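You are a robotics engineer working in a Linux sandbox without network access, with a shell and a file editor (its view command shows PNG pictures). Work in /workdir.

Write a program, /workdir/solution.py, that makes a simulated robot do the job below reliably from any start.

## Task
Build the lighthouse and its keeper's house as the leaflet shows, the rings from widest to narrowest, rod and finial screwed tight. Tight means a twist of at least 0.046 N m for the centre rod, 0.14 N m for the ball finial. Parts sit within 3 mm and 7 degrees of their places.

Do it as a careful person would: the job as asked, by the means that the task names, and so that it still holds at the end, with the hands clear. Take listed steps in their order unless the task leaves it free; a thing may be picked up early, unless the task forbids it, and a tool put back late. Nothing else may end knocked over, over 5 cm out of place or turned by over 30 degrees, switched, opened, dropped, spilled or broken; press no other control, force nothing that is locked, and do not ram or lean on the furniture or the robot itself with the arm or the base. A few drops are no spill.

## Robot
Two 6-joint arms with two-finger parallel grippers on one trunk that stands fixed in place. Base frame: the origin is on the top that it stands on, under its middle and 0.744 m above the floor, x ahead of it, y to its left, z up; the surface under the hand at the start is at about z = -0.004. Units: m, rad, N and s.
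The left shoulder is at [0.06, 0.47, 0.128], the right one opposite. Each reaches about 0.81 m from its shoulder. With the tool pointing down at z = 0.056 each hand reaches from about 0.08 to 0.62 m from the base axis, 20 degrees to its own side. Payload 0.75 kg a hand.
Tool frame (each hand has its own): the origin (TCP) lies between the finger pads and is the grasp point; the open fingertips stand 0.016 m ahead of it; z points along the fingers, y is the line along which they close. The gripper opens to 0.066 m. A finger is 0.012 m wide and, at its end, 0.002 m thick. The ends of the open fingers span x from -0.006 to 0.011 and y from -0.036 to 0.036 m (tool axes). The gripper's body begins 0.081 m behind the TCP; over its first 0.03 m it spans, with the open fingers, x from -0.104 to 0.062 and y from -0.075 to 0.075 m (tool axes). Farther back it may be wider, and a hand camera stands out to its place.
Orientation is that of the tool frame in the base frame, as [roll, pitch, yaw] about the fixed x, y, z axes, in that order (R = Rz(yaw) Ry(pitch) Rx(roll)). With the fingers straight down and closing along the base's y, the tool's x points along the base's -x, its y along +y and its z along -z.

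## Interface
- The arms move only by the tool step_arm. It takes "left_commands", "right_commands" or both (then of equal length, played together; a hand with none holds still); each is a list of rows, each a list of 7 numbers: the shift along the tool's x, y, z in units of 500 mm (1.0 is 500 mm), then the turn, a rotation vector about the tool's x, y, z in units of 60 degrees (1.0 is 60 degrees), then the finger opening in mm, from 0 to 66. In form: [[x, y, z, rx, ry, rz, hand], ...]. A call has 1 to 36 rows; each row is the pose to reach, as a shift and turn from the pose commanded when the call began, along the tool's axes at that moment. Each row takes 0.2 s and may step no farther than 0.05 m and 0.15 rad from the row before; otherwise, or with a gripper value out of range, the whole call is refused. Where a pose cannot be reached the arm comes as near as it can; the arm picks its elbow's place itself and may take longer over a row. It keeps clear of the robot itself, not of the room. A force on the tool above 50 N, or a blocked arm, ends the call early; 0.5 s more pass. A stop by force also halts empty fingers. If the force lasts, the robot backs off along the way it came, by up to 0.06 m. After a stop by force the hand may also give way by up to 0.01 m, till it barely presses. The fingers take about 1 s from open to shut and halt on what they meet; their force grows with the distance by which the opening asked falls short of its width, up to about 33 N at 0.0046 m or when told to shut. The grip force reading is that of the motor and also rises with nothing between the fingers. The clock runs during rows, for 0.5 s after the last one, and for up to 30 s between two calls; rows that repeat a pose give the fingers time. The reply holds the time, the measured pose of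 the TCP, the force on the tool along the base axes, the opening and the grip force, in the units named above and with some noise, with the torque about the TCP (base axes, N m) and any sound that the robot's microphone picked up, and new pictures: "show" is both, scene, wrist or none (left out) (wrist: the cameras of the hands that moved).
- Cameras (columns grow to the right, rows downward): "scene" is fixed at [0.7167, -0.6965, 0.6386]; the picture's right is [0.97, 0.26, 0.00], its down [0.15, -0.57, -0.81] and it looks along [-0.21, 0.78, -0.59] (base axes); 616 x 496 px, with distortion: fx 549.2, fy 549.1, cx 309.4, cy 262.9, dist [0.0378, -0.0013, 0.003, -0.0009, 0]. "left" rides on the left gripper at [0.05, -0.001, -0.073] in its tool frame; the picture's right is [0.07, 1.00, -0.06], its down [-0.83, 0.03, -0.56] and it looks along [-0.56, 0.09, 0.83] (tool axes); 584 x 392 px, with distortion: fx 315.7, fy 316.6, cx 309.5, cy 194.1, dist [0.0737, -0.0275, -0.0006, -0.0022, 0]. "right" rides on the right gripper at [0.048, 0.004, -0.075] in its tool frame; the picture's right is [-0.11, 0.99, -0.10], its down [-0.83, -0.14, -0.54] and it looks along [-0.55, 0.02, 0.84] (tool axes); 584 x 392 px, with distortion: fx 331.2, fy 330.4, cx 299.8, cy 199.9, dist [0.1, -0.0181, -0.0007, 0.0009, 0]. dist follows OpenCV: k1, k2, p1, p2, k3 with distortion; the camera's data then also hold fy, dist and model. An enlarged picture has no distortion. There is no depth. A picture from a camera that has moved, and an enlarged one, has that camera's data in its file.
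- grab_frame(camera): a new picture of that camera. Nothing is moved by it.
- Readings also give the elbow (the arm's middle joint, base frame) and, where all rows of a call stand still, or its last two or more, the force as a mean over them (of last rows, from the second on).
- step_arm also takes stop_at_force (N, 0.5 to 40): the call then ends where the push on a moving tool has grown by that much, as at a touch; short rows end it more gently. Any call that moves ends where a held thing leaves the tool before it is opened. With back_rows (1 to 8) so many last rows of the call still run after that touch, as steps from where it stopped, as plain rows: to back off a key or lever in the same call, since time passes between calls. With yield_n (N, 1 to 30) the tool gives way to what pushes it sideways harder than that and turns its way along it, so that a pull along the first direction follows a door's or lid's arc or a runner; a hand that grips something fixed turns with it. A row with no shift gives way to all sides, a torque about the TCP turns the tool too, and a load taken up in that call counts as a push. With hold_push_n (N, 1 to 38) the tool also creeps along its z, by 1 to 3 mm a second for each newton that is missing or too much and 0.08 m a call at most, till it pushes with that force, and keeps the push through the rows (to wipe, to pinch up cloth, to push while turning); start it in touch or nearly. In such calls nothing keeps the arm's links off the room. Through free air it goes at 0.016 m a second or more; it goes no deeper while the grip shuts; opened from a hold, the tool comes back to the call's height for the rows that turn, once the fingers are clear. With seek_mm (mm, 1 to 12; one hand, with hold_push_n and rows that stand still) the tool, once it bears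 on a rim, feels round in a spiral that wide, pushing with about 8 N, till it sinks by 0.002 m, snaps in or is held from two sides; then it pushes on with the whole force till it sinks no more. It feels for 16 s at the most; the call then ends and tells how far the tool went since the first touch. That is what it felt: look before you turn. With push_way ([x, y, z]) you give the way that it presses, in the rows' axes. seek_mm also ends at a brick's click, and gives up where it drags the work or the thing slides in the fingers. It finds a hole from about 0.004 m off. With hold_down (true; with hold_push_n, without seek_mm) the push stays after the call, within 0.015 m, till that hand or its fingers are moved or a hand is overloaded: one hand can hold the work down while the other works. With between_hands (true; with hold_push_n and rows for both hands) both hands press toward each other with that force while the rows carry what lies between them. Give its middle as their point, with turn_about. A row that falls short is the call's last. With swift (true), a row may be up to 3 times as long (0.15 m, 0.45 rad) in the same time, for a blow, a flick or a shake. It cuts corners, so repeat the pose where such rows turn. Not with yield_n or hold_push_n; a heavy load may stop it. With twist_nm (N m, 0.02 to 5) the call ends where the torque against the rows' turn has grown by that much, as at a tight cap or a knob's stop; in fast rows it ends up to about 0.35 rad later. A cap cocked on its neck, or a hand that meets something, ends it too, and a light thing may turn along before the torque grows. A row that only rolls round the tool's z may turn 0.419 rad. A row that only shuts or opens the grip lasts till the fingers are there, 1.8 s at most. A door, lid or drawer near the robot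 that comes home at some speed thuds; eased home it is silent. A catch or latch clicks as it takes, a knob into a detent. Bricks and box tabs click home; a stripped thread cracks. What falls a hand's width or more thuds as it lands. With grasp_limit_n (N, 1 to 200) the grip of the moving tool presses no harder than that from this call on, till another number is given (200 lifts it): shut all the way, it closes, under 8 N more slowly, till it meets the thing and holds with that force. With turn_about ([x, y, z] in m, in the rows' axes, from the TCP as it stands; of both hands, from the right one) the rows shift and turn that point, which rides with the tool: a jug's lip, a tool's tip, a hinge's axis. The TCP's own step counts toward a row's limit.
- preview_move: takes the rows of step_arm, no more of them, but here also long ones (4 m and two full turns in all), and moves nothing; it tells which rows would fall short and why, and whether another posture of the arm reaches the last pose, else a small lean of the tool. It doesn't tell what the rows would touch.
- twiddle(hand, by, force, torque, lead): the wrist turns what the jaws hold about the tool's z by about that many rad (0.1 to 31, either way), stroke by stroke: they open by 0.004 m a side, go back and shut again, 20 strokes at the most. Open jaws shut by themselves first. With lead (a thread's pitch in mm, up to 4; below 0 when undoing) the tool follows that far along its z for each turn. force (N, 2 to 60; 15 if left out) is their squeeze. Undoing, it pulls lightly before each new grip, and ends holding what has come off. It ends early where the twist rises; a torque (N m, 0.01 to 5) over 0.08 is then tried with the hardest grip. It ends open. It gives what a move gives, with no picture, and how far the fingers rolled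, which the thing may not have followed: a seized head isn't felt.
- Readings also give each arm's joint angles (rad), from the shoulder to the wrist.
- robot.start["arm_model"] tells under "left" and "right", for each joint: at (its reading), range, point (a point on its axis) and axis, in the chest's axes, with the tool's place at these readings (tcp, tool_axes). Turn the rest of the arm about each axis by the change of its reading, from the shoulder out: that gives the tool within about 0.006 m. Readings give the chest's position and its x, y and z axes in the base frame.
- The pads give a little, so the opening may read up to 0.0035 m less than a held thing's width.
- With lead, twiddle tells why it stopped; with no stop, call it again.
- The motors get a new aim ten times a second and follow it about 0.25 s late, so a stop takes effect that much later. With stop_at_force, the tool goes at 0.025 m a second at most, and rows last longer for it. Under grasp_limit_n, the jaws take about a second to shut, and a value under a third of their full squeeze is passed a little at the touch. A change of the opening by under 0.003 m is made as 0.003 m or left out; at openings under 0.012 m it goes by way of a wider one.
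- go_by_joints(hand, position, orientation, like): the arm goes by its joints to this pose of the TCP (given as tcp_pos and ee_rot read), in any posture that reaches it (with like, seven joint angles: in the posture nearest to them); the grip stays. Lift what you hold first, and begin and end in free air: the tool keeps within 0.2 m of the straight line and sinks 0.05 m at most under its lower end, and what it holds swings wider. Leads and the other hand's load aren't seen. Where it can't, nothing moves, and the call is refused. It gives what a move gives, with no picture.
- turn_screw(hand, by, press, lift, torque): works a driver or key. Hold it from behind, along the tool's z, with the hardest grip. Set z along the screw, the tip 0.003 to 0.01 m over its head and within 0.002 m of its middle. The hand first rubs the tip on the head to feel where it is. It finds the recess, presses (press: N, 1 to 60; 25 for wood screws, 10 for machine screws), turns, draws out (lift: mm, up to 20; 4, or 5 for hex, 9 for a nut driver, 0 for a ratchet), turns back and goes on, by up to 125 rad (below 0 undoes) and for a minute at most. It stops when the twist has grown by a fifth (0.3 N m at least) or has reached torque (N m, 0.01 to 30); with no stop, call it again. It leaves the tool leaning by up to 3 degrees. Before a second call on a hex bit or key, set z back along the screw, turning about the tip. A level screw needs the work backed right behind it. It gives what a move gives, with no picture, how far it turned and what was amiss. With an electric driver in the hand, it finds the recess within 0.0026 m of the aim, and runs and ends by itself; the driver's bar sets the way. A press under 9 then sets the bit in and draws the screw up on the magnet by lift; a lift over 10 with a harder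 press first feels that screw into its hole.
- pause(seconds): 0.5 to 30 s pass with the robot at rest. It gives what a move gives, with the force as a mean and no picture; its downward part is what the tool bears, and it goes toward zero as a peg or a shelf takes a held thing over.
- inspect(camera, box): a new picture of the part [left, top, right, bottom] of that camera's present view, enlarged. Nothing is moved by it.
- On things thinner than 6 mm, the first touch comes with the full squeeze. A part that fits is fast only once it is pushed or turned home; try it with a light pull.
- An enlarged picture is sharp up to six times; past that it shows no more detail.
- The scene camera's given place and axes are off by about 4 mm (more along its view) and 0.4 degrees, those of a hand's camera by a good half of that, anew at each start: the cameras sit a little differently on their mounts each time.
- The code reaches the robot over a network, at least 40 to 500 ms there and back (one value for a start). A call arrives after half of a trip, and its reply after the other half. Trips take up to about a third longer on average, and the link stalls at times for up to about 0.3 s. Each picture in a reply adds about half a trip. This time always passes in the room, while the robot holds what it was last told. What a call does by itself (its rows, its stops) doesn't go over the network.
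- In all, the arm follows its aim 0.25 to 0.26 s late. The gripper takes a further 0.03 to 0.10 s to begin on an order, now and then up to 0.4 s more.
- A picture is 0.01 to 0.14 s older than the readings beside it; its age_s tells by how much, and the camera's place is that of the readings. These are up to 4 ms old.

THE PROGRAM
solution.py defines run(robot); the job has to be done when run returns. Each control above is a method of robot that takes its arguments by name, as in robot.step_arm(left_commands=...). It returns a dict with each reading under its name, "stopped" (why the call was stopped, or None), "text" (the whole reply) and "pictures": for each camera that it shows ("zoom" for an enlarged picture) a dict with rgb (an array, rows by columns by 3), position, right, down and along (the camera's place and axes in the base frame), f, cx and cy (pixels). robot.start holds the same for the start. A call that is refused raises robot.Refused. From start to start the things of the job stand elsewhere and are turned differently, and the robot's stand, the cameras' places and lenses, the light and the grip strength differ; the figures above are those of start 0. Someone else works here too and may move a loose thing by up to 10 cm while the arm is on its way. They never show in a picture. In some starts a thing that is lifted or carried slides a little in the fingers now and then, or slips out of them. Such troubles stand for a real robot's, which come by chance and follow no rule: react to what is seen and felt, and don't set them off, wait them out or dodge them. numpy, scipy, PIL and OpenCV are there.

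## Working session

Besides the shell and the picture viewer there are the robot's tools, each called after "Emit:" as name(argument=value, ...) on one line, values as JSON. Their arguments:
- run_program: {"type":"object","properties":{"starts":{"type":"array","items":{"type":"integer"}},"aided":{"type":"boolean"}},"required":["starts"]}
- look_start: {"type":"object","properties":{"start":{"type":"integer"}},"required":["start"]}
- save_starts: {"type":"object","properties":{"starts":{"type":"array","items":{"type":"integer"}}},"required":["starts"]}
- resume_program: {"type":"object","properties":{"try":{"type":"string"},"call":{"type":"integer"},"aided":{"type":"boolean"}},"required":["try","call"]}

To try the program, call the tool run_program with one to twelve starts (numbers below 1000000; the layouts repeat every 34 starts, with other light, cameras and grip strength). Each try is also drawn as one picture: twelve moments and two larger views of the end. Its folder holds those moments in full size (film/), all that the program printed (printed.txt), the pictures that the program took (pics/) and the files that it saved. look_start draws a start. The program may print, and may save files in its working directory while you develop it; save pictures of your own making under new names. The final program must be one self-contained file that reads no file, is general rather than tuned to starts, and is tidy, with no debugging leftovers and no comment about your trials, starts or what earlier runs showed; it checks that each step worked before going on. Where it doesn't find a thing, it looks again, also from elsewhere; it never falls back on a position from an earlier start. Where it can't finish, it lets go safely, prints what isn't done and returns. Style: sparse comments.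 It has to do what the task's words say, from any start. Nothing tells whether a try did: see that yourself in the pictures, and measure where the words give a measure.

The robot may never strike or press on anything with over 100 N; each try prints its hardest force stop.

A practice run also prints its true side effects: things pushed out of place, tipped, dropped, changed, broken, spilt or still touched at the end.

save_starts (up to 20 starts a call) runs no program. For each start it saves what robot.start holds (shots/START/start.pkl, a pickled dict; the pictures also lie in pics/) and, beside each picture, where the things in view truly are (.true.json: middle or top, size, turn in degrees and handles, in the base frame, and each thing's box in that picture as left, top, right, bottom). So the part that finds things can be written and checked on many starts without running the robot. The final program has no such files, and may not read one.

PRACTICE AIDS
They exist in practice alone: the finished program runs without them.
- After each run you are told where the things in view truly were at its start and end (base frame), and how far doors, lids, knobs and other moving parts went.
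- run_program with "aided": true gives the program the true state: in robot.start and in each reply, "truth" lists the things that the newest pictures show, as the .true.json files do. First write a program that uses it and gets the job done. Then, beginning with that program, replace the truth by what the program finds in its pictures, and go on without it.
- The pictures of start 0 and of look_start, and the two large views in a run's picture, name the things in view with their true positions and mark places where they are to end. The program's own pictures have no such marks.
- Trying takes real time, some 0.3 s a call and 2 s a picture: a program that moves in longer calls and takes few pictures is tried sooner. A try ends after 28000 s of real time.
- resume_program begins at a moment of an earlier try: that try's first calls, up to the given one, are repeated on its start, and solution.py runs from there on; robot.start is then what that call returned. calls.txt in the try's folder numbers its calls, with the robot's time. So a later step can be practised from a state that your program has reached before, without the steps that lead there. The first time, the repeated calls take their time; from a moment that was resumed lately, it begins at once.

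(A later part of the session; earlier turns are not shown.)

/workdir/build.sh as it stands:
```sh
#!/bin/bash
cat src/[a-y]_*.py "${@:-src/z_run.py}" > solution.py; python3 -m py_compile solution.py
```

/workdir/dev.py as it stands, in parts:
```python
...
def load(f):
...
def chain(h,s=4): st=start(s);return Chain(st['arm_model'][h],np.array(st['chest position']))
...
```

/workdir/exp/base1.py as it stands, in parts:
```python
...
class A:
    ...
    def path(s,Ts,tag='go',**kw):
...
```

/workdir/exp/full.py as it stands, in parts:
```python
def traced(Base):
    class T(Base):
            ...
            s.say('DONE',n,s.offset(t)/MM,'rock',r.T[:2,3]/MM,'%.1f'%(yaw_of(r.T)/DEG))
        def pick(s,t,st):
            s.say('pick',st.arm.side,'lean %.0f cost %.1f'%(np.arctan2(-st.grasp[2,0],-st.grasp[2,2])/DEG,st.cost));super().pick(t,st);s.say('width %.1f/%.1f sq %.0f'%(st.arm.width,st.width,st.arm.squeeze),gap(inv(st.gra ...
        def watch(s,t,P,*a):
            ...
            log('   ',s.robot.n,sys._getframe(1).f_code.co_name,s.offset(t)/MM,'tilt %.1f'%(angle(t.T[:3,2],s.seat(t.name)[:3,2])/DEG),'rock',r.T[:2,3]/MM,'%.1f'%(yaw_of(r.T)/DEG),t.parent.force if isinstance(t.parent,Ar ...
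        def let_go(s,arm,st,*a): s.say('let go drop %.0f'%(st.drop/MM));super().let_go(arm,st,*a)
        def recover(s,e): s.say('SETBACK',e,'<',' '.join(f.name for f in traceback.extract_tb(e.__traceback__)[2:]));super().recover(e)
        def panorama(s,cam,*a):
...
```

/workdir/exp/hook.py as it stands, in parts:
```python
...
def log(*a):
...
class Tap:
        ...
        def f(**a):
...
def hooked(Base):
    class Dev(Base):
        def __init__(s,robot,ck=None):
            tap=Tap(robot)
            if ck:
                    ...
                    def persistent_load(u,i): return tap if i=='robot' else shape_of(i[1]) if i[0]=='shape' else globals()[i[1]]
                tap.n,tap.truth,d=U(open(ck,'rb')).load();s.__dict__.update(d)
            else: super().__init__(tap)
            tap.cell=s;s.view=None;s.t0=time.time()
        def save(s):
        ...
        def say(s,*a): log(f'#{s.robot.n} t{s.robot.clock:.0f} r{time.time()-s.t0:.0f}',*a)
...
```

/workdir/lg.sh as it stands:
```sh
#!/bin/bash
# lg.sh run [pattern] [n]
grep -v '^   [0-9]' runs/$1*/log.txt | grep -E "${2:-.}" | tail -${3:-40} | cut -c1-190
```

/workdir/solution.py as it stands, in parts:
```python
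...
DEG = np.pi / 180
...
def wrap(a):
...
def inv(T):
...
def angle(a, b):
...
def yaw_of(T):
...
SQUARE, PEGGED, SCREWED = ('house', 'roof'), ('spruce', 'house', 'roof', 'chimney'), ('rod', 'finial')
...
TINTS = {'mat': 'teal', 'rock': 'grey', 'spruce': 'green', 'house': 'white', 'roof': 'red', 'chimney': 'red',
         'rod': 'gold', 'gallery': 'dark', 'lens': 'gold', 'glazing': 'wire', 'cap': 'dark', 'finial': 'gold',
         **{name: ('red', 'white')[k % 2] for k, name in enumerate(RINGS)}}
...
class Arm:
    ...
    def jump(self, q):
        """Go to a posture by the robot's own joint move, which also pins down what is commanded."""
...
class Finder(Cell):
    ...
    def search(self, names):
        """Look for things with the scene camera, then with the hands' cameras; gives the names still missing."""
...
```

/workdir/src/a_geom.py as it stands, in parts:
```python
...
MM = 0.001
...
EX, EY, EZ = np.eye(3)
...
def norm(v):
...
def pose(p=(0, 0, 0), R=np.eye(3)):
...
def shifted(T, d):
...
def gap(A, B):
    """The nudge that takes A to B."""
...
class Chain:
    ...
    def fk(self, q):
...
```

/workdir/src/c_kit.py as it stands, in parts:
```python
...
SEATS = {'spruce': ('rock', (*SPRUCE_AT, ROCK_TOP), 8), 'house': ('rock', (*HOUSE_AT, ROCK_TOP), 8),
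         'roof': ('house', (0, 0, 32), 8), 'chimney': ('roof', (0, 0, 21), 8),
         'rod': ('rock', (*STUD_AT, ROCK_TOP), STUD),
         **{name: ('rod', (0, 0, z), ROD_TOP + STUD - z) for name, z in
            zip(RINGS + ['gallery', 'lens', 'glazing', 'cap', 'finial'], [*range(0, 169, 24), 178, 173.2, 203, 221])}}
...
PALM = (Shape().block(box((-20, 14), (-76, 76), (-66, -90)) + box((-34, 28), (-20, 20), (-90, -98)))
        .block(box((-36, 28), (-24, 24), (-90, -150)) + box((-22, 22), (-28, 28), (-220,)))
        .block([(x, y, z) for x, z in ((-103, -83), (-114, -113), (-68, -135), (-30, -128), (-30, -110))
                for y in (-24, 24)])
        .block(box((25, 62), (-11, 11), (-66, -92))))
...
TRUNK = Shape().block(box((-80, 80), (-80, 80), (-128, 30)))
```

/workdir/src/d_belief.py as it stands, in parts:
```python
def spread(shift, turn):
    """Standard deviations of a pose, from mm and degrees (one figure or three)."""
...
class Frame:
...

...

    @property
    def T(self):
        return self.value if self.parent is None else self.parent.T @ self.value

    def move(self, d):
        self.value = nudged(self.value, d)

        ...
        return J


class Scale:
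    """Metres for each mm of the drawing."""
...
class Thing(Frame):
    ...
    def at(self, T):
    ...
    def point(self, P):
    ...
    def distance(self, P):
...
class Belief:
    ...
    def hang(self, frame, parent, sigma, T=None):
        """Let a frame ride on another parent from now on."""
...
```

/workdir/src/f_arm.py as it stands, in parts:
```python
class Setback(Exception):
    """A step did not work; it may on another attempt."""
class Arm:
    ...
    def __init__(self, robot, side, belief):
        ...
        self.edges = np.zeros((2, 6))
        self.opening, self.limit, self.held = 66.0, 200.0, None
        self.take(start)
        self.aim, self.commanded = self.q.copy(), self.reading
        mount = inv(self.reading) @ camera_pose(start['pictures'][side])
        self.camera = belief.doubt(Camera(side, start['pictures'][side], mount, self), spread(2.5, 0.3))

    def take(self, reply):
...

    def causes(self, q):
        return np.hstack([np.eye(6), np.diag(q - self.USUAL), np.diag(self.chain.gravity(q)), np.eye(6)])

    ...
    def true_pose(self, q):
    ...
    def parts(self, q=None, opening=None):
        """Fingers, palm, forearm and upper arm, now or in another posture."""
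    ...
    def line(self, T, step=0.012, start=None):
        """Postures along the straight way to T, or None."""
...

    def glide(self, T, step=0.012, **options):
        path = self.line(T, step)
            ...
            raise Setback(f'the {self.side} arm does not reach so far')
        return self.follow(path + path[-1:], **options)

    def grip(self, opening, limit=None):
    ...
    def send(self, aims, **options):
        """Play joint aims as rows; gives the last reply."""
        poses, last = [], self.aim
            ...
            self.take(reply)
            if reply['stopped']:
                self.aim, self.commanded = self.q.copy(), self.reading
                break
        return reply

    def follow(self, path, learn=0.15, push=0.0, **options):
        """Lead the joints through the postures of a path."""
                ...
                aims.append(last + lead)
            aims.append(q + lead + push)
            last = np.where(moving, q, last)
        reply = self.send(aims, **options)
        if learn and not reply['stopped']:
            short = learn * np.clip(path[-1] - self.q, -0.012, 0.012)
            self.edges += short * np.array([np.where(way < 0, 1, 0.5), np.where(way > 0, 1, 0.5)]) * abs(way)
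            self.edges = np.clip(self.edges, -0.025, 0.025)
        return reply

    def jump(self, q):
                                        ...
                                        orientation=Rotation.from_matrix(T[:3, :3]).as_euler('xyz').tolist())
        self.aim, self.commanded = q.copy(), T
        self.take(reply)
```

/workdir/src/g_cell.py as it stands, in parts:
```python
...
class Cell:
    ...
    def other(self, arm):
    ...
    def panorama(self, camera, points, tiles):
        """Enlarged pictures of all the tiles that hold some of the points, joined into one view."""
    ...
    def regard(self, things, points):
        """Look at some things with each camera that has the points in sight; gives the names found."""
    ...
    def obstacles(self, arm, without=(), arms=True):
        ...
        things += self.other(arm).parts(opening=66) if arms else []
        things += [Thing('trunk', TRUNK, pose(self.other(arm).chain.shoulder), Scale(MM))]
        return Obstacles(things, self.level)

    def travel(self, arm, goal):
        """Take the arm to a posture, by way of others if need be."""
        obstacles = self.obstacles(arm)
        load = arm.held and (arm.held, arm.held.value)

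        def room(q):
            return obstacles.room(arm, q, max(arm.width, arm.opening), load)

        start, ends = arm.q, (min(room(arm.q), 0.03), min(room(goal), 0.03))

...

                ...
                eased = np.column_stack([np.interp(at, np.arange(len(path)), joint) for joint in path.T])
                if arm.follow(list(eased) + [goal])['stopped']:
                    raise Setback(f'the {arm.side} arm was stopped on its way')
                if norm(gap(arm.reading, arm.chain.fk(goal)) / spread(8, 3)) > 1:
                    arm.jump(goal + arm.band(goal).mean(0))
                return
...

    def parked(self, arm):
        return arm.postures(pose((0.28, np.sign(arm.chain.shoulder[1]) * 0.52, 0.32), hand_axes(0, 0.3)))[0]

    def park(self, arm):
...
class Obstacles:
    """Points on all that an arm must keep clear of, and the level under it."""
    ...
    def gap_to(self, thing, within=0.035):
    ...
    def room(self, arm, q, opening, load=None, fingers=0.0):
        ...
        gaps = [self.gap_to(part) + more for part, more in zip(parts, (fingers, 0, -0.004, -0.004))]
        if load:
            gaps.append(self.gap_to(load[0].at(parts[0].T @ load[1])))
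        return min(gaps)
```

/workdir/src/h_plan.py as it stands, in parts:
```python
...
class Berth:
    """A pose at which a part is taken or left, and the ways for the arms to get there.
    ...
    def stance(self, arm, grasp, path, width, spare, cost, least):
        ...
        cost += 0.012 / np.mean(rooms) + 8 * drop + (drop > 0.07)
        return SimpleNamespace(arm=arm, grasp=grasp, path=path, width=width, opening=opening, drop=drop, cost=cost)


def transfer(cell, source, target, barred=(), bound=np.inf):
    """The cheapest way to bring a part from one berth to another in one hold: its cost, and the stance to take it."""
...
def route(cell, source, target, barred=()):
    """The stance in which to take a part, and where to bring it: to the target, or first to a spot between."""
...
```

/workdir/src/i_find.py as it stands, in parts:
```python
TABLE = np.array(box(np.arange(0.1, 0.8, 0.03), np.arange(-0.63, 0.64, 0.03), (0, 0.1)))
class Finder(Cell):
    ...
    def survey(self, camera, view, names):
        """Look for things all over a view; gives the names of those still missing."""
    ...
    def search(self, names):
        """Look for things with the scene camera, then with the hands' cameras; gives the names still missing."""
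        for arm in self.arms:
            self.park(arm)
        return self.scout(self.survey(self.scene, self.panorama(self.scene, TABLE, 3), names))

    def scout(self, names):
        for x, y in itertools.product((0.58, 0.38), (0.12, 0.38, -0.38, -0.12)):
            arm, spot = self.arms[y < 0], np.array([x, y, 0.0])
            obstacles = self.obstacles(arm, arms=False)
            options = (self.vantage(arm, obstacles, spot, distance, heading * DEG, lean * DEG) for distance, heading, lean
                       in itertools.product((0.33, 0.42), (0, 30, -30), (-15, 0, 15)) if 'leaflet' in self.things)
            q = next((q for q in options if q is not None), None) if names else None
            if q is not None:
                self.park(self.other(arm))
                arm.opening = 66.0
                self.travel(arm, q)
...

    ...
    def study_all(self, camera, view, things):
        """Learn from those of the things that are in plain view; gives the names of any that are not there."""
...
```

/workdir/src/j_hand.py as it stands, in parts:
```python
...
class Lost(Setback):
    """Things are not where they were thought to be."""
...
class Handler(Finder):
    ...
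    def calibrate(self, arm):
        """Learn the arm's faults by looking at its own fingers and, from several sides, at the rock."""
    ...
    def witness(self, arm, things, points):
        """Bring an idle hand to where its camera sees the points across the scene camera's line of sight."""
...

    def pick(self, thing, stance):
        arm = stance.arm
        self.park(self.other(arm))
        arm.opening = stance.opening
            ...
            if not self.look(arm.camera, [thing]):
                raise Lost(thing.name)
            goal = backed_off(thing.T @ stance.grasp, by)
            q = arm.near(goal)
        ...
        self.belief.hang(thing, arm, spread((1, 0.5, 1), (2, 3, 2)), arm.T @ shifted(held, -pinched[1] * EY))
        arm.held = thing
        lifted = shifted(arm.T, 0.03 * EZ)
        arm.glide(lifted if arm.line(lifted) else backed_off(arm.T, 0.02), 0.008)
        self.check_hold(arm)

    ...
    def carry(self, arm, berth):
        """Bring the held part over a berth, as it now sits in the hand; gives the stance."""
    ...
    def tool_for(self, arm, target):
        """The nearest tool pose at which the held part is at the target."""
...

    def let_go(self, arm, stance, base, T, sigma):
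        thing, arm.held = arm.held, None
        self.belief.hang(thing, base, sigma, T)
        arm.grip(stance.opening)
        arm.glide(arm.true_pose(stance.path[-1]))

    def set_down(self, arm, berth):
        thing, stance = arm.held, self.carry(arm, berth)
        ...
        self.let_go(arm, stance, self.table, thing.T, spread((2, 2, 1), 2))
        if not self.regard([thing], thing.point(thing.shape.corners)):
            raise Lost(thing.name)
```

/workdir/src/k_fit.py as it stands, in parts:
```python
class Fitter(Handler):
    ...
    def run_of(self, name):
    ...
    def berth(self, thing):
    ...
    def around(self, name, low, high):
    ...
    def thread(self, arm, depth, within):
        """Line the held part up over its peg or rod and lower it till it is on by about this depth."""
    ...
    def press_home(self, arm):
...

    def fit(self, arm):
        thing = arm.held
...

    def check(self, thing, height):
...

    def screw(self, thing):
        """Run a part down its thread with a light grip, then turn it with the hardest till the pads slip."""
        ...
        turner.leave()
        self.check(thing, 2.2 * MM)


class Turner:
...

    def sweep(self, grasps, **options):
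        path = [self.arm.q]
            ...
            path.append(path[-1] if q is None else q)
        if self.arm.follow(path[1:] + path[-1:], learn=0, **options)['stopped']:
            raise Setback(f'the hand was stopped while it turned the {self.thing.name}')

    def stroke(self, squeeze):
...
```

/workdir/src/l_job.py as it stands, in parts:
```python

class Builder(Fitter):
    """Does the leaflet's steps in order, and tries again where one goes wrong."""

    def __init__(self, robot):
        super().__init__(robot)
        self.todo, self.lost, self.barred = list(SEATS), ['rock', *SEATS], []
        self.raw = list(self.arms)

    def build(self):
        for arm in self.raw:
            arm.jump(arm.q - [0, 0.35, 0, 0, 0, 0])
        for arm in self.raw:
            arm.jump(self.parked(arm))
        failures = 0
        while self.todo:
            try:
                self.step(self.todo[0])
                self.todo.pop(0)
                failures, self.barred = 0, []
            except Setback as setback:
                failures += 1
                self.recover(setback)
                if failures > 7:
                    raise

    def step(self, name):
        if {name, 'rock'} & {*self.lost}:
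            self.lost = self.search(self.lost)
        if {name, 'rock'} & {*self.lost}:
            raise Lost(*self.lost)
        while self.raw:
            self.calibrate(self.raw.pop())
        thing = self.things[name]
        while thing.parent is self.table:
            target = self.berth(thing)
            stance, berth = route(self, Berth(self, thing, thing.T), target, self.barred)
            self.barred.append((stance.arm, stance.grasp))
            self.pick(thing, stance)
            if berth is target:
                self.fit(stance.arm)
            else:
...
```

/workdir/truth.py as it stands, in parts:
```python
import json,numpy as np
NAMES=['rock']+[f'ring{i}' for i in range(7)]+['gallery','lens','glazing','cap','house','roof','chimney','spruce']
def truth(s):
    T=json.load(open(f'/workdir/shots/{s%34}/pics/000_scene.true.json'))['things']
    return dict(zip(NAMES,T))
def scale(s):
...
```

```bash
cd /workdir && python3 - <<'E'
def sub(p,*pairs):
    s=open(p).read()
    for a,b in zip(pairs[::2],pairs[1::2]):
        assert s.count(a)==1,(p,a,s.count(a))
        s=s.replace(a,b)
    open(p,'w').write(s)
open('ed.py','w').write('''def sub(p,*pairs):
    s=open(p).read()
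    for a,b in zip(pairs[::2],pairs[1::2]):
        assert s.count(a)==1,(p,a,s.count(a))
        s=s.replace(a,b)
    open(p,'w').write(s)
''')
sub('src/f_arm.py',
'''        self.aim, self.commanded = self.q.copy(), self.reading
        mount''','''        self.aim, self.commanded, self.adrift = self.q.copy(), self.reading, True
        self.trunk = Thing('trunk', TRUNK, pose(self.chain.shoulder), Scale(MM))
        mount''',
'''    def glide(self, T, step=0.012, **options):''','''    def glide(self, T, step=0.012, learn=0.15):''',
'''        return self.follow(path + path[-1:], **options)''','''        self.follow(path + path[-1:], learn)''',
'''"""Play joint aims as rows; gives the last reply."""''','''"""Play joint aims as rows."""''',
'''            if reply['stopped']:
                self.aim, self.commanded = self.q.copy(), self.reading
                break
        return reply

    def follow(self, path, learn=0.15, push=0.0, **options):''','''            if reply['stopped'] or 'out of reach' in reply['text']:
                self.aim, self.commanded, self.adrift = self.q.copy(), self.reading, True
                raise Setback(f'the {self.side} arm was stopped on its way')

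    def follow(self, path, learn=0.15):''',
'''q + lead + push)''','''q + lead)''',
'''        reply = self.send(aims, **options)
        if learn and not reply['stopped']:
            short = learn * np.clip(path[-1] - self.q, -0.012, 0.012)
            self.edges += short * np.array([np.where(way < 0, 1, 0.5), np.where(way > 0, 1, 0.5)]) * abs(way)
            self.edges = np.clip(self.edges, -0.025, 0.025)
        return reply
''','''        self.send(aims)
        short = learn * np.clip(path[-1] - self.q, -0.012, 0.012) * (not self.adrift)
        self.edges += short * np.array([np.where(way < 0, 1, 0.5), np.where(way > 0, 1, 0.5)]) * abs(way)
        self.edges = np.clip(self.edges, -0.025, 0.025)
''',
'''        self.aim, self.commanded = q.copy(), T
''','''        self.aim, self.commanded, self.adrift = q.copy(), T, False
''')
sub('src/g_cell.py',
'''        things += [Thing('trunk', TRUNK, pose(self.other(arm).chain.shoulder), Scale(MM))]
        return Obstacles(things, self.level)
''','''        return Obstacles(things + [self.other(arm).trunk], self.level)
''',
'''        load = arm.held and (arm.held, arm.held.value)

        def room(q):
            return obstacles.room(arm, q, max(arm.width, arm.opening), load)
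''','''
        def room(q):
            return obstacles.room(arm, q, max(arm.width, arm.opening), arm.held)
''',
'''                if arm.follow(list(eased) + [goal])['stopped']:
                    raise Setback(f'the {arm.side} arm was stopped on its way')
                if norm(gap(arm.reading, arm.chain.fk(goal)) / spread(8, 3)) > 1:
''','''                arm.follow(list(eased) + [goal])
                if arm.adrift or norm(gap(arm.reading, arm.chain.fk(goal)) / spread(8, 3)) > 1:
''',
'''    def parked(self, arm):''','''    def withdraw(self, arm):
        """Back a hand out of whatever it is close to."""
        obstacles = self.obstacles(arm)
        paths = [arm.line(shifted(arm.T, up * EZ - back * arm.T[:3, 2]), 0.006)
                 for up, back in ((0.03, 0.03), (0.04, 0), (0.01, 0.04), (0, 0.04), (0.015, 0))]
        if any(paths):
            arm.follow(max(filter(None, paths),
                           key=lambda path: np.mean([obstacles.room(arm, q, arm.width, arm.held) for q in path])))

    def parked(self, arm):''',
'''        if load:
            gaps.append(self.gap_to(load[0].at(parts[0].T @ load[1])))
''','''        if load:
            gaps.append(self.gap_to(load.at(parts[0].T @ load.value)))
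        if norm(parts[0].T[:3, 3] - arm.chain.shoulder) < 0.36:
            palm = parts[1].point(PALM.corners)
            gaps += [arm.trunk.distance(palm).min() - 0.036, parts[3].distance(palm).min() - 0.06]
''')
sub('src/i_find.py',
'''        for arm in self.arms:
            self.park(arm)
        return self.scout(self.survey(self.scene, self.panorama(self.scene, TABLE, 3), names))

    def scout(self, names):''','''        for arm in self.arms:
            self.park(arm)
        view = self.panorama(self.scene, TABLE, 3)
        names = names + self.study_all(self.scene, view, [thing for thing in self.loose() if thing.name not in names])
        return self.scout(self.survey(self.scene, view, self.forget(names)))

    def loose(self):
        return [thing for thing in self.things.values() if thing.name in ('rock', *SEATS) and thing.parent is self.table]

    def forget(self, names):
        self.things = {name: thing for name, thing in self.things.items() if name == 'rock' or name not in names}
        return names

    def scout(self, names):''',
'''            if q is not None:
                self.park(self.other(arm))''','''            if q is not None and arm.held is None:
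                self.park(self.other(arm))''')
sub('src/j_hand.py',
'''    def pick(self, thing, stance):
        arm = stance.arm
''','''    def take(self, thing, stance):
        arm = stance.arm
''',
'''        arm.held = thing
        lifted = shifted(arm.T, 0.03 * EZ)
''','''        arm.held, arm.stance = thing, stance

    def lift(self, arm):
        lifted = shifted(arm.T, 0.03 * EZ)
''',
'''    def let_go(self, arm, stance, base, T, sigma):
        thing, arm.held = arm.held, None
        self.belief.hang(thing, base, sigma, T)
        arm.grip(stance.opening)
        arm.glide(arm.true_pose(stance.path[-1]))
''','''    def let_go(self, arm, stance, base, T, sigma):
        thing, arm.held = arm.held, None
        self.belief.hang(thing, base, sigma, T)
        arm.grip((stance or arm.stance).opening)
        if stance:
            arm.glide(arm.true_pose(stance.path[-1]))
''',
'''            raise Lost(thing.name)
''' if False else '''        if not self.regard([thing], thing.point(thing.shape.corners)):
            raise Lost(thing.name)
''','''        if not self.regard([thing], thing.point(thing.shape.corners)):
            raise Lost(thing.name)

    def put_back(self, arm):
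        """Leave the held part where it was taken, by sight if that can be done."""
        stance = arm.stance
        try:
            self.set_down(arm, Berth(self, arm.held, stance.berth.T, 0.01, spares=(12,)))
        except Setback:
            if arm.held is None or arm.width < 5:
                raise
            self.travel(arm, stance.path[-1])
            arm.glide(shifted(arm.true_pose(stance.path[0]), 3 * MM * EZ), 0.004, learn=0)
            self.let_go(arm, stance, self.table, stance.berth.T, spread((5, 5, 1), (2, 2, 6)))
''')
sub('src/f_arm.py','self.opening, self.limit, self.held = 66.0, 200.0, None','self.opening, self.limit, self.held, self.stance = 66.0, 200.0, None, None')
sub('src/h_plan.py','''        return SimpleNamespace(arm=arm, grasp=grasp, path=path, width=width, opening=opening, drop=drop, cost=cost)''',
'''        return SimpleNamespace(arm=arm, berth=self, grasp=grasp, path=path, width=width, opening=opening, drop=drop,
                               cost=cost)''')
E
grep -n "def let_go" -A8 src/j_hand.py
```

```text
109:    def let_go(self, arm, stance, base, T, sigma):
110-        thing, arm.held = arm.held, None
111-        self.belief.hang(thing, base, sigma, T)
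112-        arm.grip((stance or arm.stance).opening)
113-        if stance:
114-            arm.glide(arm.true_pose(stance.path[-1]))
115-
116-    def set_down(self, arm, berth):
117-        thing, stance = arm.held, self.carry(arm, berth)
```

```bash
cd /workdir && sed -i 's/stance\.berth\.T/stance.site/g' src/j_hand.py && sed -i 's/arm=arm, berth=self, /arm=arm, site=self.T, /' src/h_plan.py && ./py - <<'E'
from ed import sub
s=open('src/k_fit.py').read()
a=s.index('    def fit(self, arm):');b=s.index('    def screw(self')
s=s[:a]+'''    def engaged(self, thing, depth=3 * MM):
        offset = self.offset(thing)
        return norm(offset[:2]) < 4 * MM and offset[2] < self.run_of(thing.name) - depth

    def fit(self, arm):
        name = arm.held.name
        stance = self.carry(arm, self.berth(arm.held))
        if name in PEGGED + SCREWED:
            self.thread(arm, 5.5 * MM, 0.7 * MM)
            if name in PEGGED:
                self.press_home(arm)
        else:
            self.thread(arm, 20 * MM, 1.2 * MM)
            arm.glide(self.tool_for(arm, self.seat(name, stance.drop)), 0.007, learn=0)
        self.release(arm, stance)

    def release(self, arm, stance=None):
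        """Let go of a part that is on its peg or on the rod."""
        name = arm.held.name
        height = self.offset(arm.held)[2] * (name in PEGGED + SCREWED)
        self.let_go(arm, stance, self.things[SEATS[name][0]], self.seat(name, height),
                    spread((0.4, 0.4, 2) if height else (1, 1, 3), 1.5))

    def sits(self, thing, height=2.2 * MM):
        self.watch(thing, np.vstack([self.around(thing.name, 0.003, 0.03), thing.point(thing.shape.corners)]))
        offset, seat = self.offset(thing), self.seat(thing.name)
        turn = abs(wrap(2 * yaw_of(inv(seat) @ thing.T))) / 2 * (thing.name in SQUARE)
        return norm(offset[:2]) < 2.2 * MM and offset[2] < height and max(angle(thing.T[:3, 2], seat[:3, 2]), turn) < 5 * DEG

    def reseat(self, thing):
        """Take hold again of a part that is not home, and bring it home."""
        here = Berth(self, thing, thing.T)
        stance = transfer(self, here, here)[1]
        if stance is None:
            raise Setback(f'no room to take the {thing.name}')
        arm = stance.arm
        self.take(thing, stance)
        self.witness(self.other(arm), [thing], thing.point(thing.shape.corners))
        if thing.name in PEGGED:
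            self.press_home(arm)
        else:
            for _ in range(2):
                height = self.offset(thing)[2]
                arm.glide(self.tool_for(arm, self.seat(thing.name, max(height - 5 * MM, 0))), 0.003, learn=0)
                self.watch(thing, thing.point(thing.shape.corners))
        self.release(arm, stance)

'''+s[b:]
open('src/k_fit.py','w').write(s)
sub('src/k_fit.py','''        self.check(thing, 2.2 * MM)
''','''        if not self.sits(thing):
            raise Setback(f'the {thing.name} does not sit right')
''',
'''    def sweep(self, grasps, **options):''','''    def sweep(self, grasps):''',
'''        if self.arm.follow(path[1:] + path[-1:], learn=0, **options)['stopped']:
            raise Setback(f'the hand was stopped while it turned the {self.thing.name}')
''','''        self.arm.follow(path[1:] + path[-1:], learn=0)
''')
open('src/l_job.py','w').write('''

class Builder(Fitter):
    """Does the leaflet's steps in order, and tries again where one goes wrong."""

    def __init__(self, robot):
        super().__init__(robot)
        self.todo, self.lost, self.barred = list(SEATS), ['rock', *SEATS], []
        self.raw = list(self.arms)

    def build(self):
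        for arm in self.raw:
            arm.jump(arm.q - [0, 0.35, 0, 0, 0, 0])
        for arm in self.raw:
            arm.jump(self.parked(arm))
        failures = 0
        while self.todo:
            try:
                if failures:
                    self.recover()
                self.step(self.todo[0])
                self.todo.pop(0)
                failures, self.barred = 0, []
            except (Setback, self.robot.Refused) as setback:
                self.note(setback)
                failures += 1
                if failures > 9:
                    raise

    def note(self, setback):
        print(f'{self.todo[0]}: {setback}')
        self.lost += [name for name in getattr(setback, 'names', []) if name not in self.lost]

    def locate(self, name):
        """Find a part and the rock if they are lost; another part of its colour may have been taken for it."""
        for doubtful in (False, True):
            if {name, 'rock'} & {*self.lost}:
                rivals = [thing.name for thing in self.loose() if doubtful and TINTS[thing.name] == TINTS[name]]
                self.lost = self.search(list(dict.fromkeys(self.lost + rivals)))
        if {name, 'rock'} & {*self.lost}:
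            raise Lost(*self.lost)
        return self.things[name]

    def step(self, name):
        thing = self.locate(name)
        while self.raw:
            self.calibrate(self.raw.pop())
        if thing.parent in self.arms:
            self.fit(thing.parent)
        while thing.parent is self.table:
            target = self.berth(thing)
            stance, berth = route(self, Berth(self, thing, thing.T), target, self.barred)
            self.barred.append((stance.arm, stance.grasp))
            self.take(thing, stance)
            self.lift(stance.arm)
            if berth is target:
                self.fit(stance.arm)
            else:
                self.set_down(stance.arm, berth)
                self.barred.pop()
        if not self.sits(thing, 8 * MM if name in SCREWED else 2.2 * MM):
            if self.engaged(thing):
                self.reseat(thing)
            else:
                self.belief.hang(thing, self.table, spread(2, 2))
            raise Setback('it was not home')
        if name in SCREWED:
            self.screw(thing)

    def recover(self):
        """Empty the hands and back them out; a part stays in the hand if only the rock is lost."""
        for arm in self.arms:
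            thing = arm.held
            if thing is not None and self.engaged(thing, -0.01 if arm.width < 5 else 3 * MM):
                self.lost = [name for name in self.lost if name != thing.name]
                self.release(arm)
            elif thing is not None and arm.width < 5:
                self.note(Lost(thing.name))
                self.let_go(arm, None, self.table, arm.stance.site, spread(5, 5))
            elif thing is not None and 'rock' not in self.lost:
                self.withdraw(arm)
                self.put_back(arm)
            elif thing is None and arm.opening == 0:
                arm.grip(min(arm.width + 14, 66))
            self.withdraw(arm)
''')
sub('exp/full.py','''        def pick(s,t,st):''','''        def take(s,t,st):''','super().pick(t,st)','super().take(t,st)',
"s.say('let go drop %.0f'%(st.drop/MM))","s.say('let go drop %.0f'%(st.drop/MM if st else -1))",
"""def recover(s,e): s.say('SETBACK',e,'<',' '.join(f.name for f in traceback.extract_tb(e.__traceback__)[2:]));super().recover(e)""",
"""def note(s,e): s.say('SETBACK',e,'<',' '.join(f.name for f in traceback.extract_tb(e.__traceback__)[2:]));super().note(e)""")
E
./build.sh exp/hook.py exp/full.py; cat > lint.py <<'E'
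import ast,builtins,sys
src=open('solution.py').read();tree=ast.parse(src)
defined=set(dir(builtins));attrs=set();used_attrs={}
for n in ast.walk(tree):
    if isinstance(n,(ast.FunctionDef,ast.ClassDef)): defined.add(n.name);attrs.add(n.name)
    elif isinstance(n,ast.arg): defined.add(n.arg)
    elif isinstance(n,ast.keyword): attrs.add(n.arg)
    elif isinstance(n,ast.alias): defined.add((n.asname or n.name).split('.')[0])
    elif isinstance(n,ast.ExceptHandler): defined.add(n.name)
    elif isinstance(n,ast.Name) and isinstance(n.ctx,ast.Store): defined.add(n.id);attrs.add(n.id)
    elif isinstance(n,ast.Attribute) and isinstance(n.ctx,ast.Store): attrs.add(n.attr)
loads=set()
for n in ast.walk(tree):
    if isinstance(n,ast.Name) and isinstance(n.ctx,ast.Load):
        loads.add(n.id)
        if n.id not in defined: print('undefined',n.id,n.lineno)
    if isinstance(n,ast.Attribute) and isinstance(n.ctx,ast.Load):
        loads.add(n.attr)
        if isinstance(n.value,ast.Name) and n.value.id in('self','arm','cell','thing','stance','berth') and n.attr not in attrs: print('attr?',n.attr,n.lineno)
print('unused:',[n.name for n in ast.walk(tree) if isinstance(n,(ast.FunctionDef,ast.ClassDef)) and n.name not in loads and not n.name.startswith('__')])
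print('long:',[k+1 for k,l in enumerate(src.split('\n')) if len(l)>120][:12])
E
python3 lint.py
```

```text
attr? min 654
attr? max 654
unused: ['persistent_id', 'persistent_load']
long: [797, 1165, 1414, 1424, 1781, 1965, 1967, 1971, 1979, 1990, 2007, 2012]
```

```bash
cd /workdir && ls runs/024_start72/ck*; tail -3 runs/024_start72/calls.txt | cut -c1-150; head -2 runs/024_start72/calls.txt | cut -c1-150; echo 024_start72/ck541.pkl >> resume.txt; ./py - <<'E'
from ed import sub
sub('exp/hook.py',"s.__dict__.update(d)\n","""s.__dict__.update(d)
                for a in s.arms: a.__dict__.setdefault('adrift',False);a.__dict__.setdefault('stance',None);a.trunk=Thing('trunk',TRUNK,pose(a.chain.shoulder),Scale(MM))
""")
E
./build.sh exp/hook.py exp/full.py
```

```text
runs/024_start72/ck256.pkl
runs/024_start72/ck480.pkl
runs/024_start72/ck508.pkl
runs/024_start72/ck541.pkl
runs/024_start72/ck544.pkl
542 983.2 s step_arm
543 987.8 s step_arm
544 987.9 s inspect
1 1.2 s go_by_joints
2 2.4 s go_by_joints
```

Emit:
resume_program(try="024_start72", call=541, aided=true)

```text
start 72: the program ran to its end; ended at 1473 s after 244 calls; force stops 0; side effects: lh band2 is still touched; picture: runs/025_start72/film.png
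truly, at the start (base frame, m): rock base middle [0.429, -0.05, 0.012], turned 79.0 degrees; tower ring middle [0.441, 0.122, 0.009], turned -100.0 degrees; tower ring middle [0.415, -0.379, 0.009], turned 153.0 degrees; tower ring middle [0.504, -0.23, 0.009], turned 99.0 degrees; tower ring middle [0.654, 0.013, 0.009], turned 109.0 degrees; tower ring middle [0.459, -0.426, 0.009], turned 139.0 degrees; tower ring middle [0.618, -0.263, 0.009], turned 94.0 degrees; tower ring middle [0.488, 0.239, 0.009], turned -19.0 degrees; gallery middle [0.407, -0.259, 0.006], turned 127.0 degrees; beacon lens middle [0.489, 0.168, 0.007], turned 145.0 degrees; lamp glazing middle [0.394, 0.19, 0.012], turned -23.0 degrees; tower roof middle [0.515, -0.309, 0.006], turned -86.0 degrees; keeper house middle [0.359, 0.255, 0.014], turned 5.0 degrees; house roof middle [0.312, -0.412, 0.009], turned -17.0 degrees; chimney middle [0.553, 0.003, 0.007], turned 172.0 degrees; toy spruce middle [0.629, -0.312, 0.027], turned -10.0 degrees
truly, at the end (base frame, m): rock base middle [0.429, -0.05, 0.012], turned 79.0 degrees; tower ring middle [0.439, 0.005, 0.027], turned -65.0 degrees; tower ring middle [0.457, 0.012, 0.05], turned 81.0 degrees; tower ring middle [0.422, -0.001, 0.298], turned 38.0 degrees; tower ring middle [0.653, 0.012, 0.009], turned 109.0 degrees; tower ring middle [0.457, -0.427, 0.009], turned 139.0 degrees; tower ring middle [0.617, -0.263, 0.009], turned 94.0 degrees; tower ring middle [0.488, 0.238, 0.009], turned -19.0 degrees; gallery middle [0.406, -0.26, 0.006], turned 127.0 degrees; beacon lens middle [0.489, 0.168, 0.007], turned 145.0 degrees; lamp glazing middle [0.394, 0.19, 0.012], turned -23.0 degrees; tower roof middle [0.514, -0.309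, 0.006], turned -86.0 degrees; keeper house middle [0.434, -0.086, 0.034], turned 79.0 degrees; house roof middle [0.434, -0.086, 0.06], turned -101.0 degrees; chimney middle [0.433, -0.086, 0.077], turned 165.0 degrees; toy spruce middle [0.383, -0.132, 0.044], turned 33.0 degrees
ring 3: lost sight of the rock
ring 3: lost sight of the rock
ring 3: lost sight of the rock
ring 3: lost sight of the rock
ring 3: the ring 3 sits badly in the hand
ring 3: the right arm was stopped on its way
ring 3: lost sight of the ring 3
ring 3: lost sight of the ring 3
ring 3: lost sight of the rock
ring 3: lost sight of the rock
ring 3: lost sight of the rock
```

View /workdir/runs/025_start72/film.png

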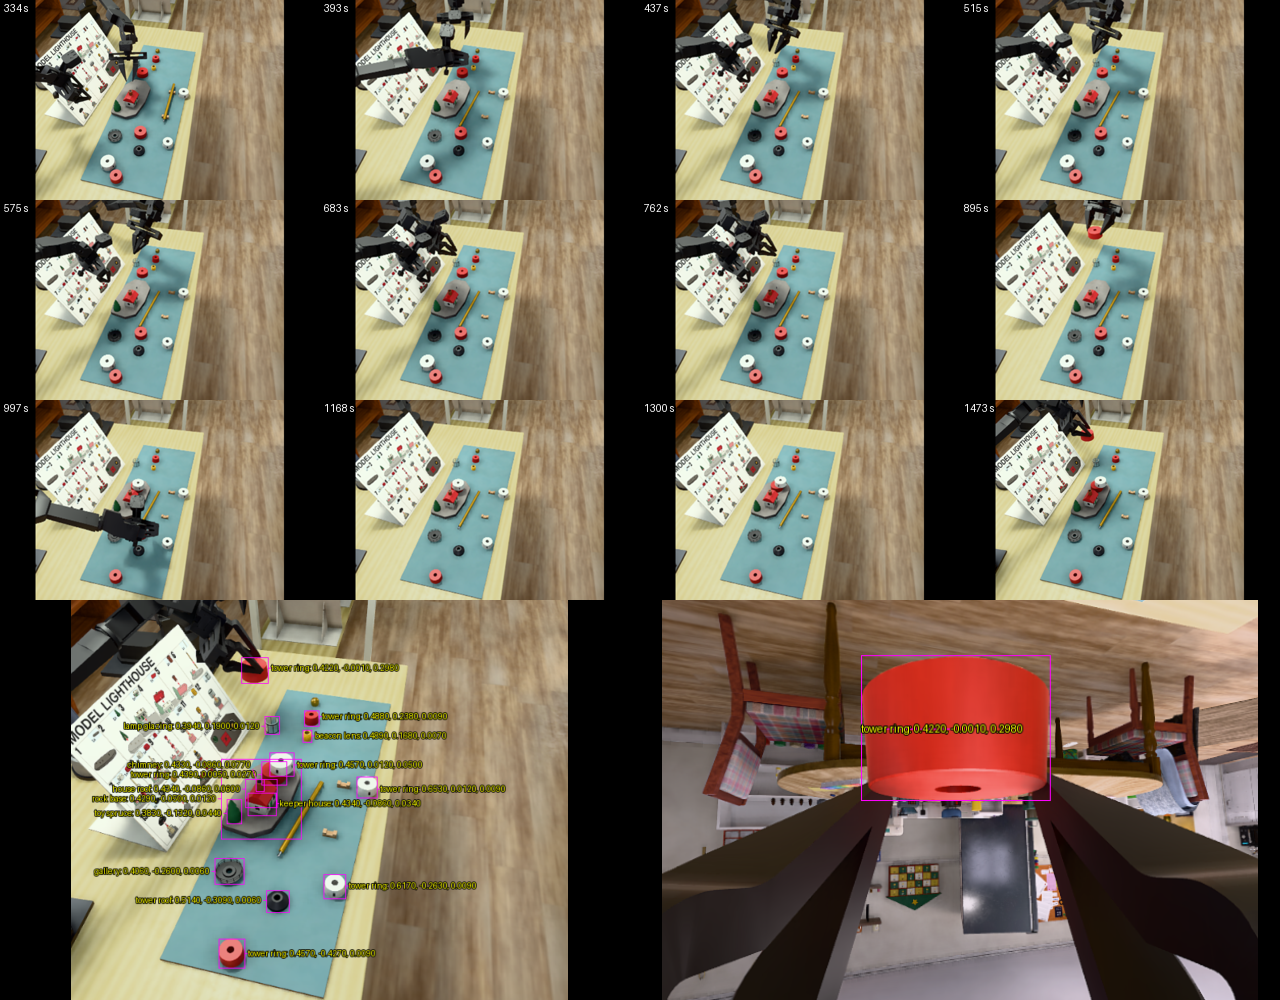

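```bash
cd /workdir; ./lg.sh 025_start72 '^#|^!' 40 | head -30
```

```text
#576 t1057 r80 SETBACK lost sight of the rock < step fit thread watch watch
#578 t1064 r85 STEP ring 3
#589 t1075 r108 survey scene 1 missing []
#595 t1096 r132 SETBACK lost sight of the rock < step fit thread watch watch
#597 t1103 r139 STEP ring 3
#608 t1114 r163 survey scene 1 missing []
#614 t1135 r184 SETBACK lost sight of the rock < step fit thread watch watch
#616 t1142 r191 STEP ring 3
#627 t1153 r219 survey scene 1 missing []
#627 t1153 r219 SETBACK the ring 3 sits badly in the hand < step fit carry
#634 t1178 r256 let go drop 0
#639 t1186 r269 STEP ring 3
#639 t1186 r271 pick right lean 52 cost 0.8
#651 t1212 r290 width 48.3/49.9 sq 16 [-0.8 -0.  -1.3 -0.1  0.  -0.2]
!   [654 step_arm] stopped in row 9 (right hand): the held thing left the tool; the commanded pose is now the measured one 
#654 t1217 r296 SETBACK the right arm was stopped on its way < step fit carry travel follow send
#658 t1227 r302 SETBACK lost sight of the ring 3 < put_back set_down carry check_hold
#659 t1230 r304 SETBACK lost sight of the ring 3 < 
#659 t1230 r304 let go drop -1
#661 t1236 r308 STEP ring 3
#672 t1246 r319 survey scene 1 missing []
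#672 t1246 r323 pick right lean 58 cost 0.9
#679 t1266 r337 width 46.7/49.9 sq 16 [ 0.3  0.2 -0.9 -0.4 -0.1  0.4]
#687 t1282 r360 SETBACK lost sight of the rock < step fit thread watch watch
#689 t1289 r365 STEP ring 3
#700 t1300 r388 survey scene 1 missing ['rock']
#705 t1314 r406 survey left 1 missing ['rock']
#710 t1325 r421 survey left 1 missing ['rock']
#715 t1336 r437 survey left 1 missing ['rock']
#720 t1347 r454 survey left 1 missing ['rock']
```

```bash
cd /workdir && ./lg.sh 025_start72 '^#|^!' 400 | head -9; grep -E '^   (65[0-9]|67[0-9])' runs/025_start72/log.txt | cut -c1-130; cat > /tmp/a.py <<'E'
from dev import *
L=pickle.load(open('runs/025_start72/log.pkl','rb'))['log']
for n,k,r in L:
    if 648<=n<=657: print(n,k,r['clock'],np.array(r['right_tcp_pos'])*1000,r['right_width'],r['right_finger_force'],[x for x in r if not x.startswith(('left','right','chest'))])
E
./py /tmp/a.py
```

```text
#541 t0 r0 STEP ring 3
#541 t0 r1 pick right lean 42 cost 0.7
#549 t1004 r16 width 48.3/50.0 sq 16 [ 0.7  0.  -1.5  0.1  0.1  0.4]
#557 t1018 r35 SETBACK lost sight of the rock < step fit thread watch watch
#559 t1025 r40 STEP ring 3
#570 t1036 r62 survey scene 1 missing []
#576 t1057 r80 SETBACK lost sight of the rock < step fit thread watch watch
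#578 t1064 r85 STEP ring 3
#589 t1075 r108 survey scene 1 missing []
   653r ring 3   sh0.93 n134 su0 d[ 0.5 -0.4 -0.3  0.2 -0.4 -0.1] err[ 3.3 -7.   5. ] tilt 9.2/10
   672s lens     sh0.97 n31 su0 d[-0.  -0.1 -0.  -0.1 -0.   0.1] err[ 4.2 -6.1  5. ] tilt 1.6/0
   672s ring 7   sh1.00 n50 su0 d[-0.   0.  -0.   0.  -0.1  0.1] err[ 4.7 -5.4  4.5] tilt 0.4/0
   672s ring 5   sh1.00 n63 su1 d[-0.   0.1 -0.3 -0.   0.  -0.1] err[ 3.  -1.6  2.8] tilt 1.4/0
   672s finial   sh1.00 n18 su0 d[-0.   0.  -0.   0.1  0.  -0. ] 
   672s ring 4   sh0.93 n67 su1 d[-0.1  0.  -0.1  0.1 -0.1  0.1] err[ 3.8 -5.4  5.3] tilt 0.9/0
   672s ring 6   sh0.96 n70 su0 d[ 0.  0. -0.  0.  0.  0.] err[ 2.4 -5.2  6.1] tilt 0.7/0
   672s cap      sh0.93 n82 su1 d[ 0.   0.1 -0.1 -0.   0.  -0. ] err[ 3.1 -4.4  5.9] tilt 0.4/0
   672s gallery  sh0.74 n185 su3 d[-0.1  0.  -0.1 -0.  -0.1  0.3] err[ 4.7 -3.6  5.6] tilt 1.3/0
   674r ring 3   sh0.99 n159 su6 d[ 4.9 -6.  -1.4 -0.8 -1.3  1.3] err[ 4.  -4.8  4. ] tilt 1.1/0
   676r ring 3   sh1.00 n199 su1 d[-0.5 -0.1  0.2  0.1 -0.1 -0.6] err[ 3.7 -5.   4. ] tilt 1.1/0
   678r ring 3   sh0.99 n102 su0 d[ 0.1 -0.2 -0.   0.1  0.1  0.2] err[ 3.8 -5.   4. ] tilt 1.1/0
648 step_arm 1207.9 [ 512.3 -226.    27.7] 0.066 0.0 ['stopped', 'clock']
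650 step_arm 1209.6 [ 511.1 -228.5   25.4] 0.066 0.0 ['stopped', 'clock']
651 step_arm 1211.6 [ 511.1 -228.5   25.4] 0.0483 16.0 ['stopped', 'clock']
652 step_arm 1213.6 [ 510.9 -228.9   56. ] 0.0483 16.5 ['stopped', 'clock']
654 step_arm 1217.0 [ 507.4 -234.3  120.2] 0.0138 0.1 ['stopped', 'clock', 'stopped in row 9 (right hand)']
655 step_arm 1220.1 [ 507.7 -234.4  120.5] 0.0 25.7 ['stopped', 'clock']
656 step_arm 1223.2 [ 490.  -222.4  181.8] 0.0 25.9 ['stopped', 'clock']
657 step_arm 1226.1 [ 500.4 -214.5   89.5] 0.0 25.8 ['stopped', 'clock']
```

```bash
cd /workdir && ./py - <<'E'
from ed import sub
sub('src/f_arm.py','''    def causes(self, q):''','''    @property
    def empty(self):
        return self.width < 5 or self.squeeze < 2

    def causes(self, q):''')
E
sed -i 's/arm\.width < 5/arm.empty/g' src/j_hand.py src/l_job.py; ./build.sh exp/hook.py exp/full.py; python3 lint.py | head -3
```

```text
attr? min 654
attr? max 654
unused: ['persistent_id', 'persistent_load']
```

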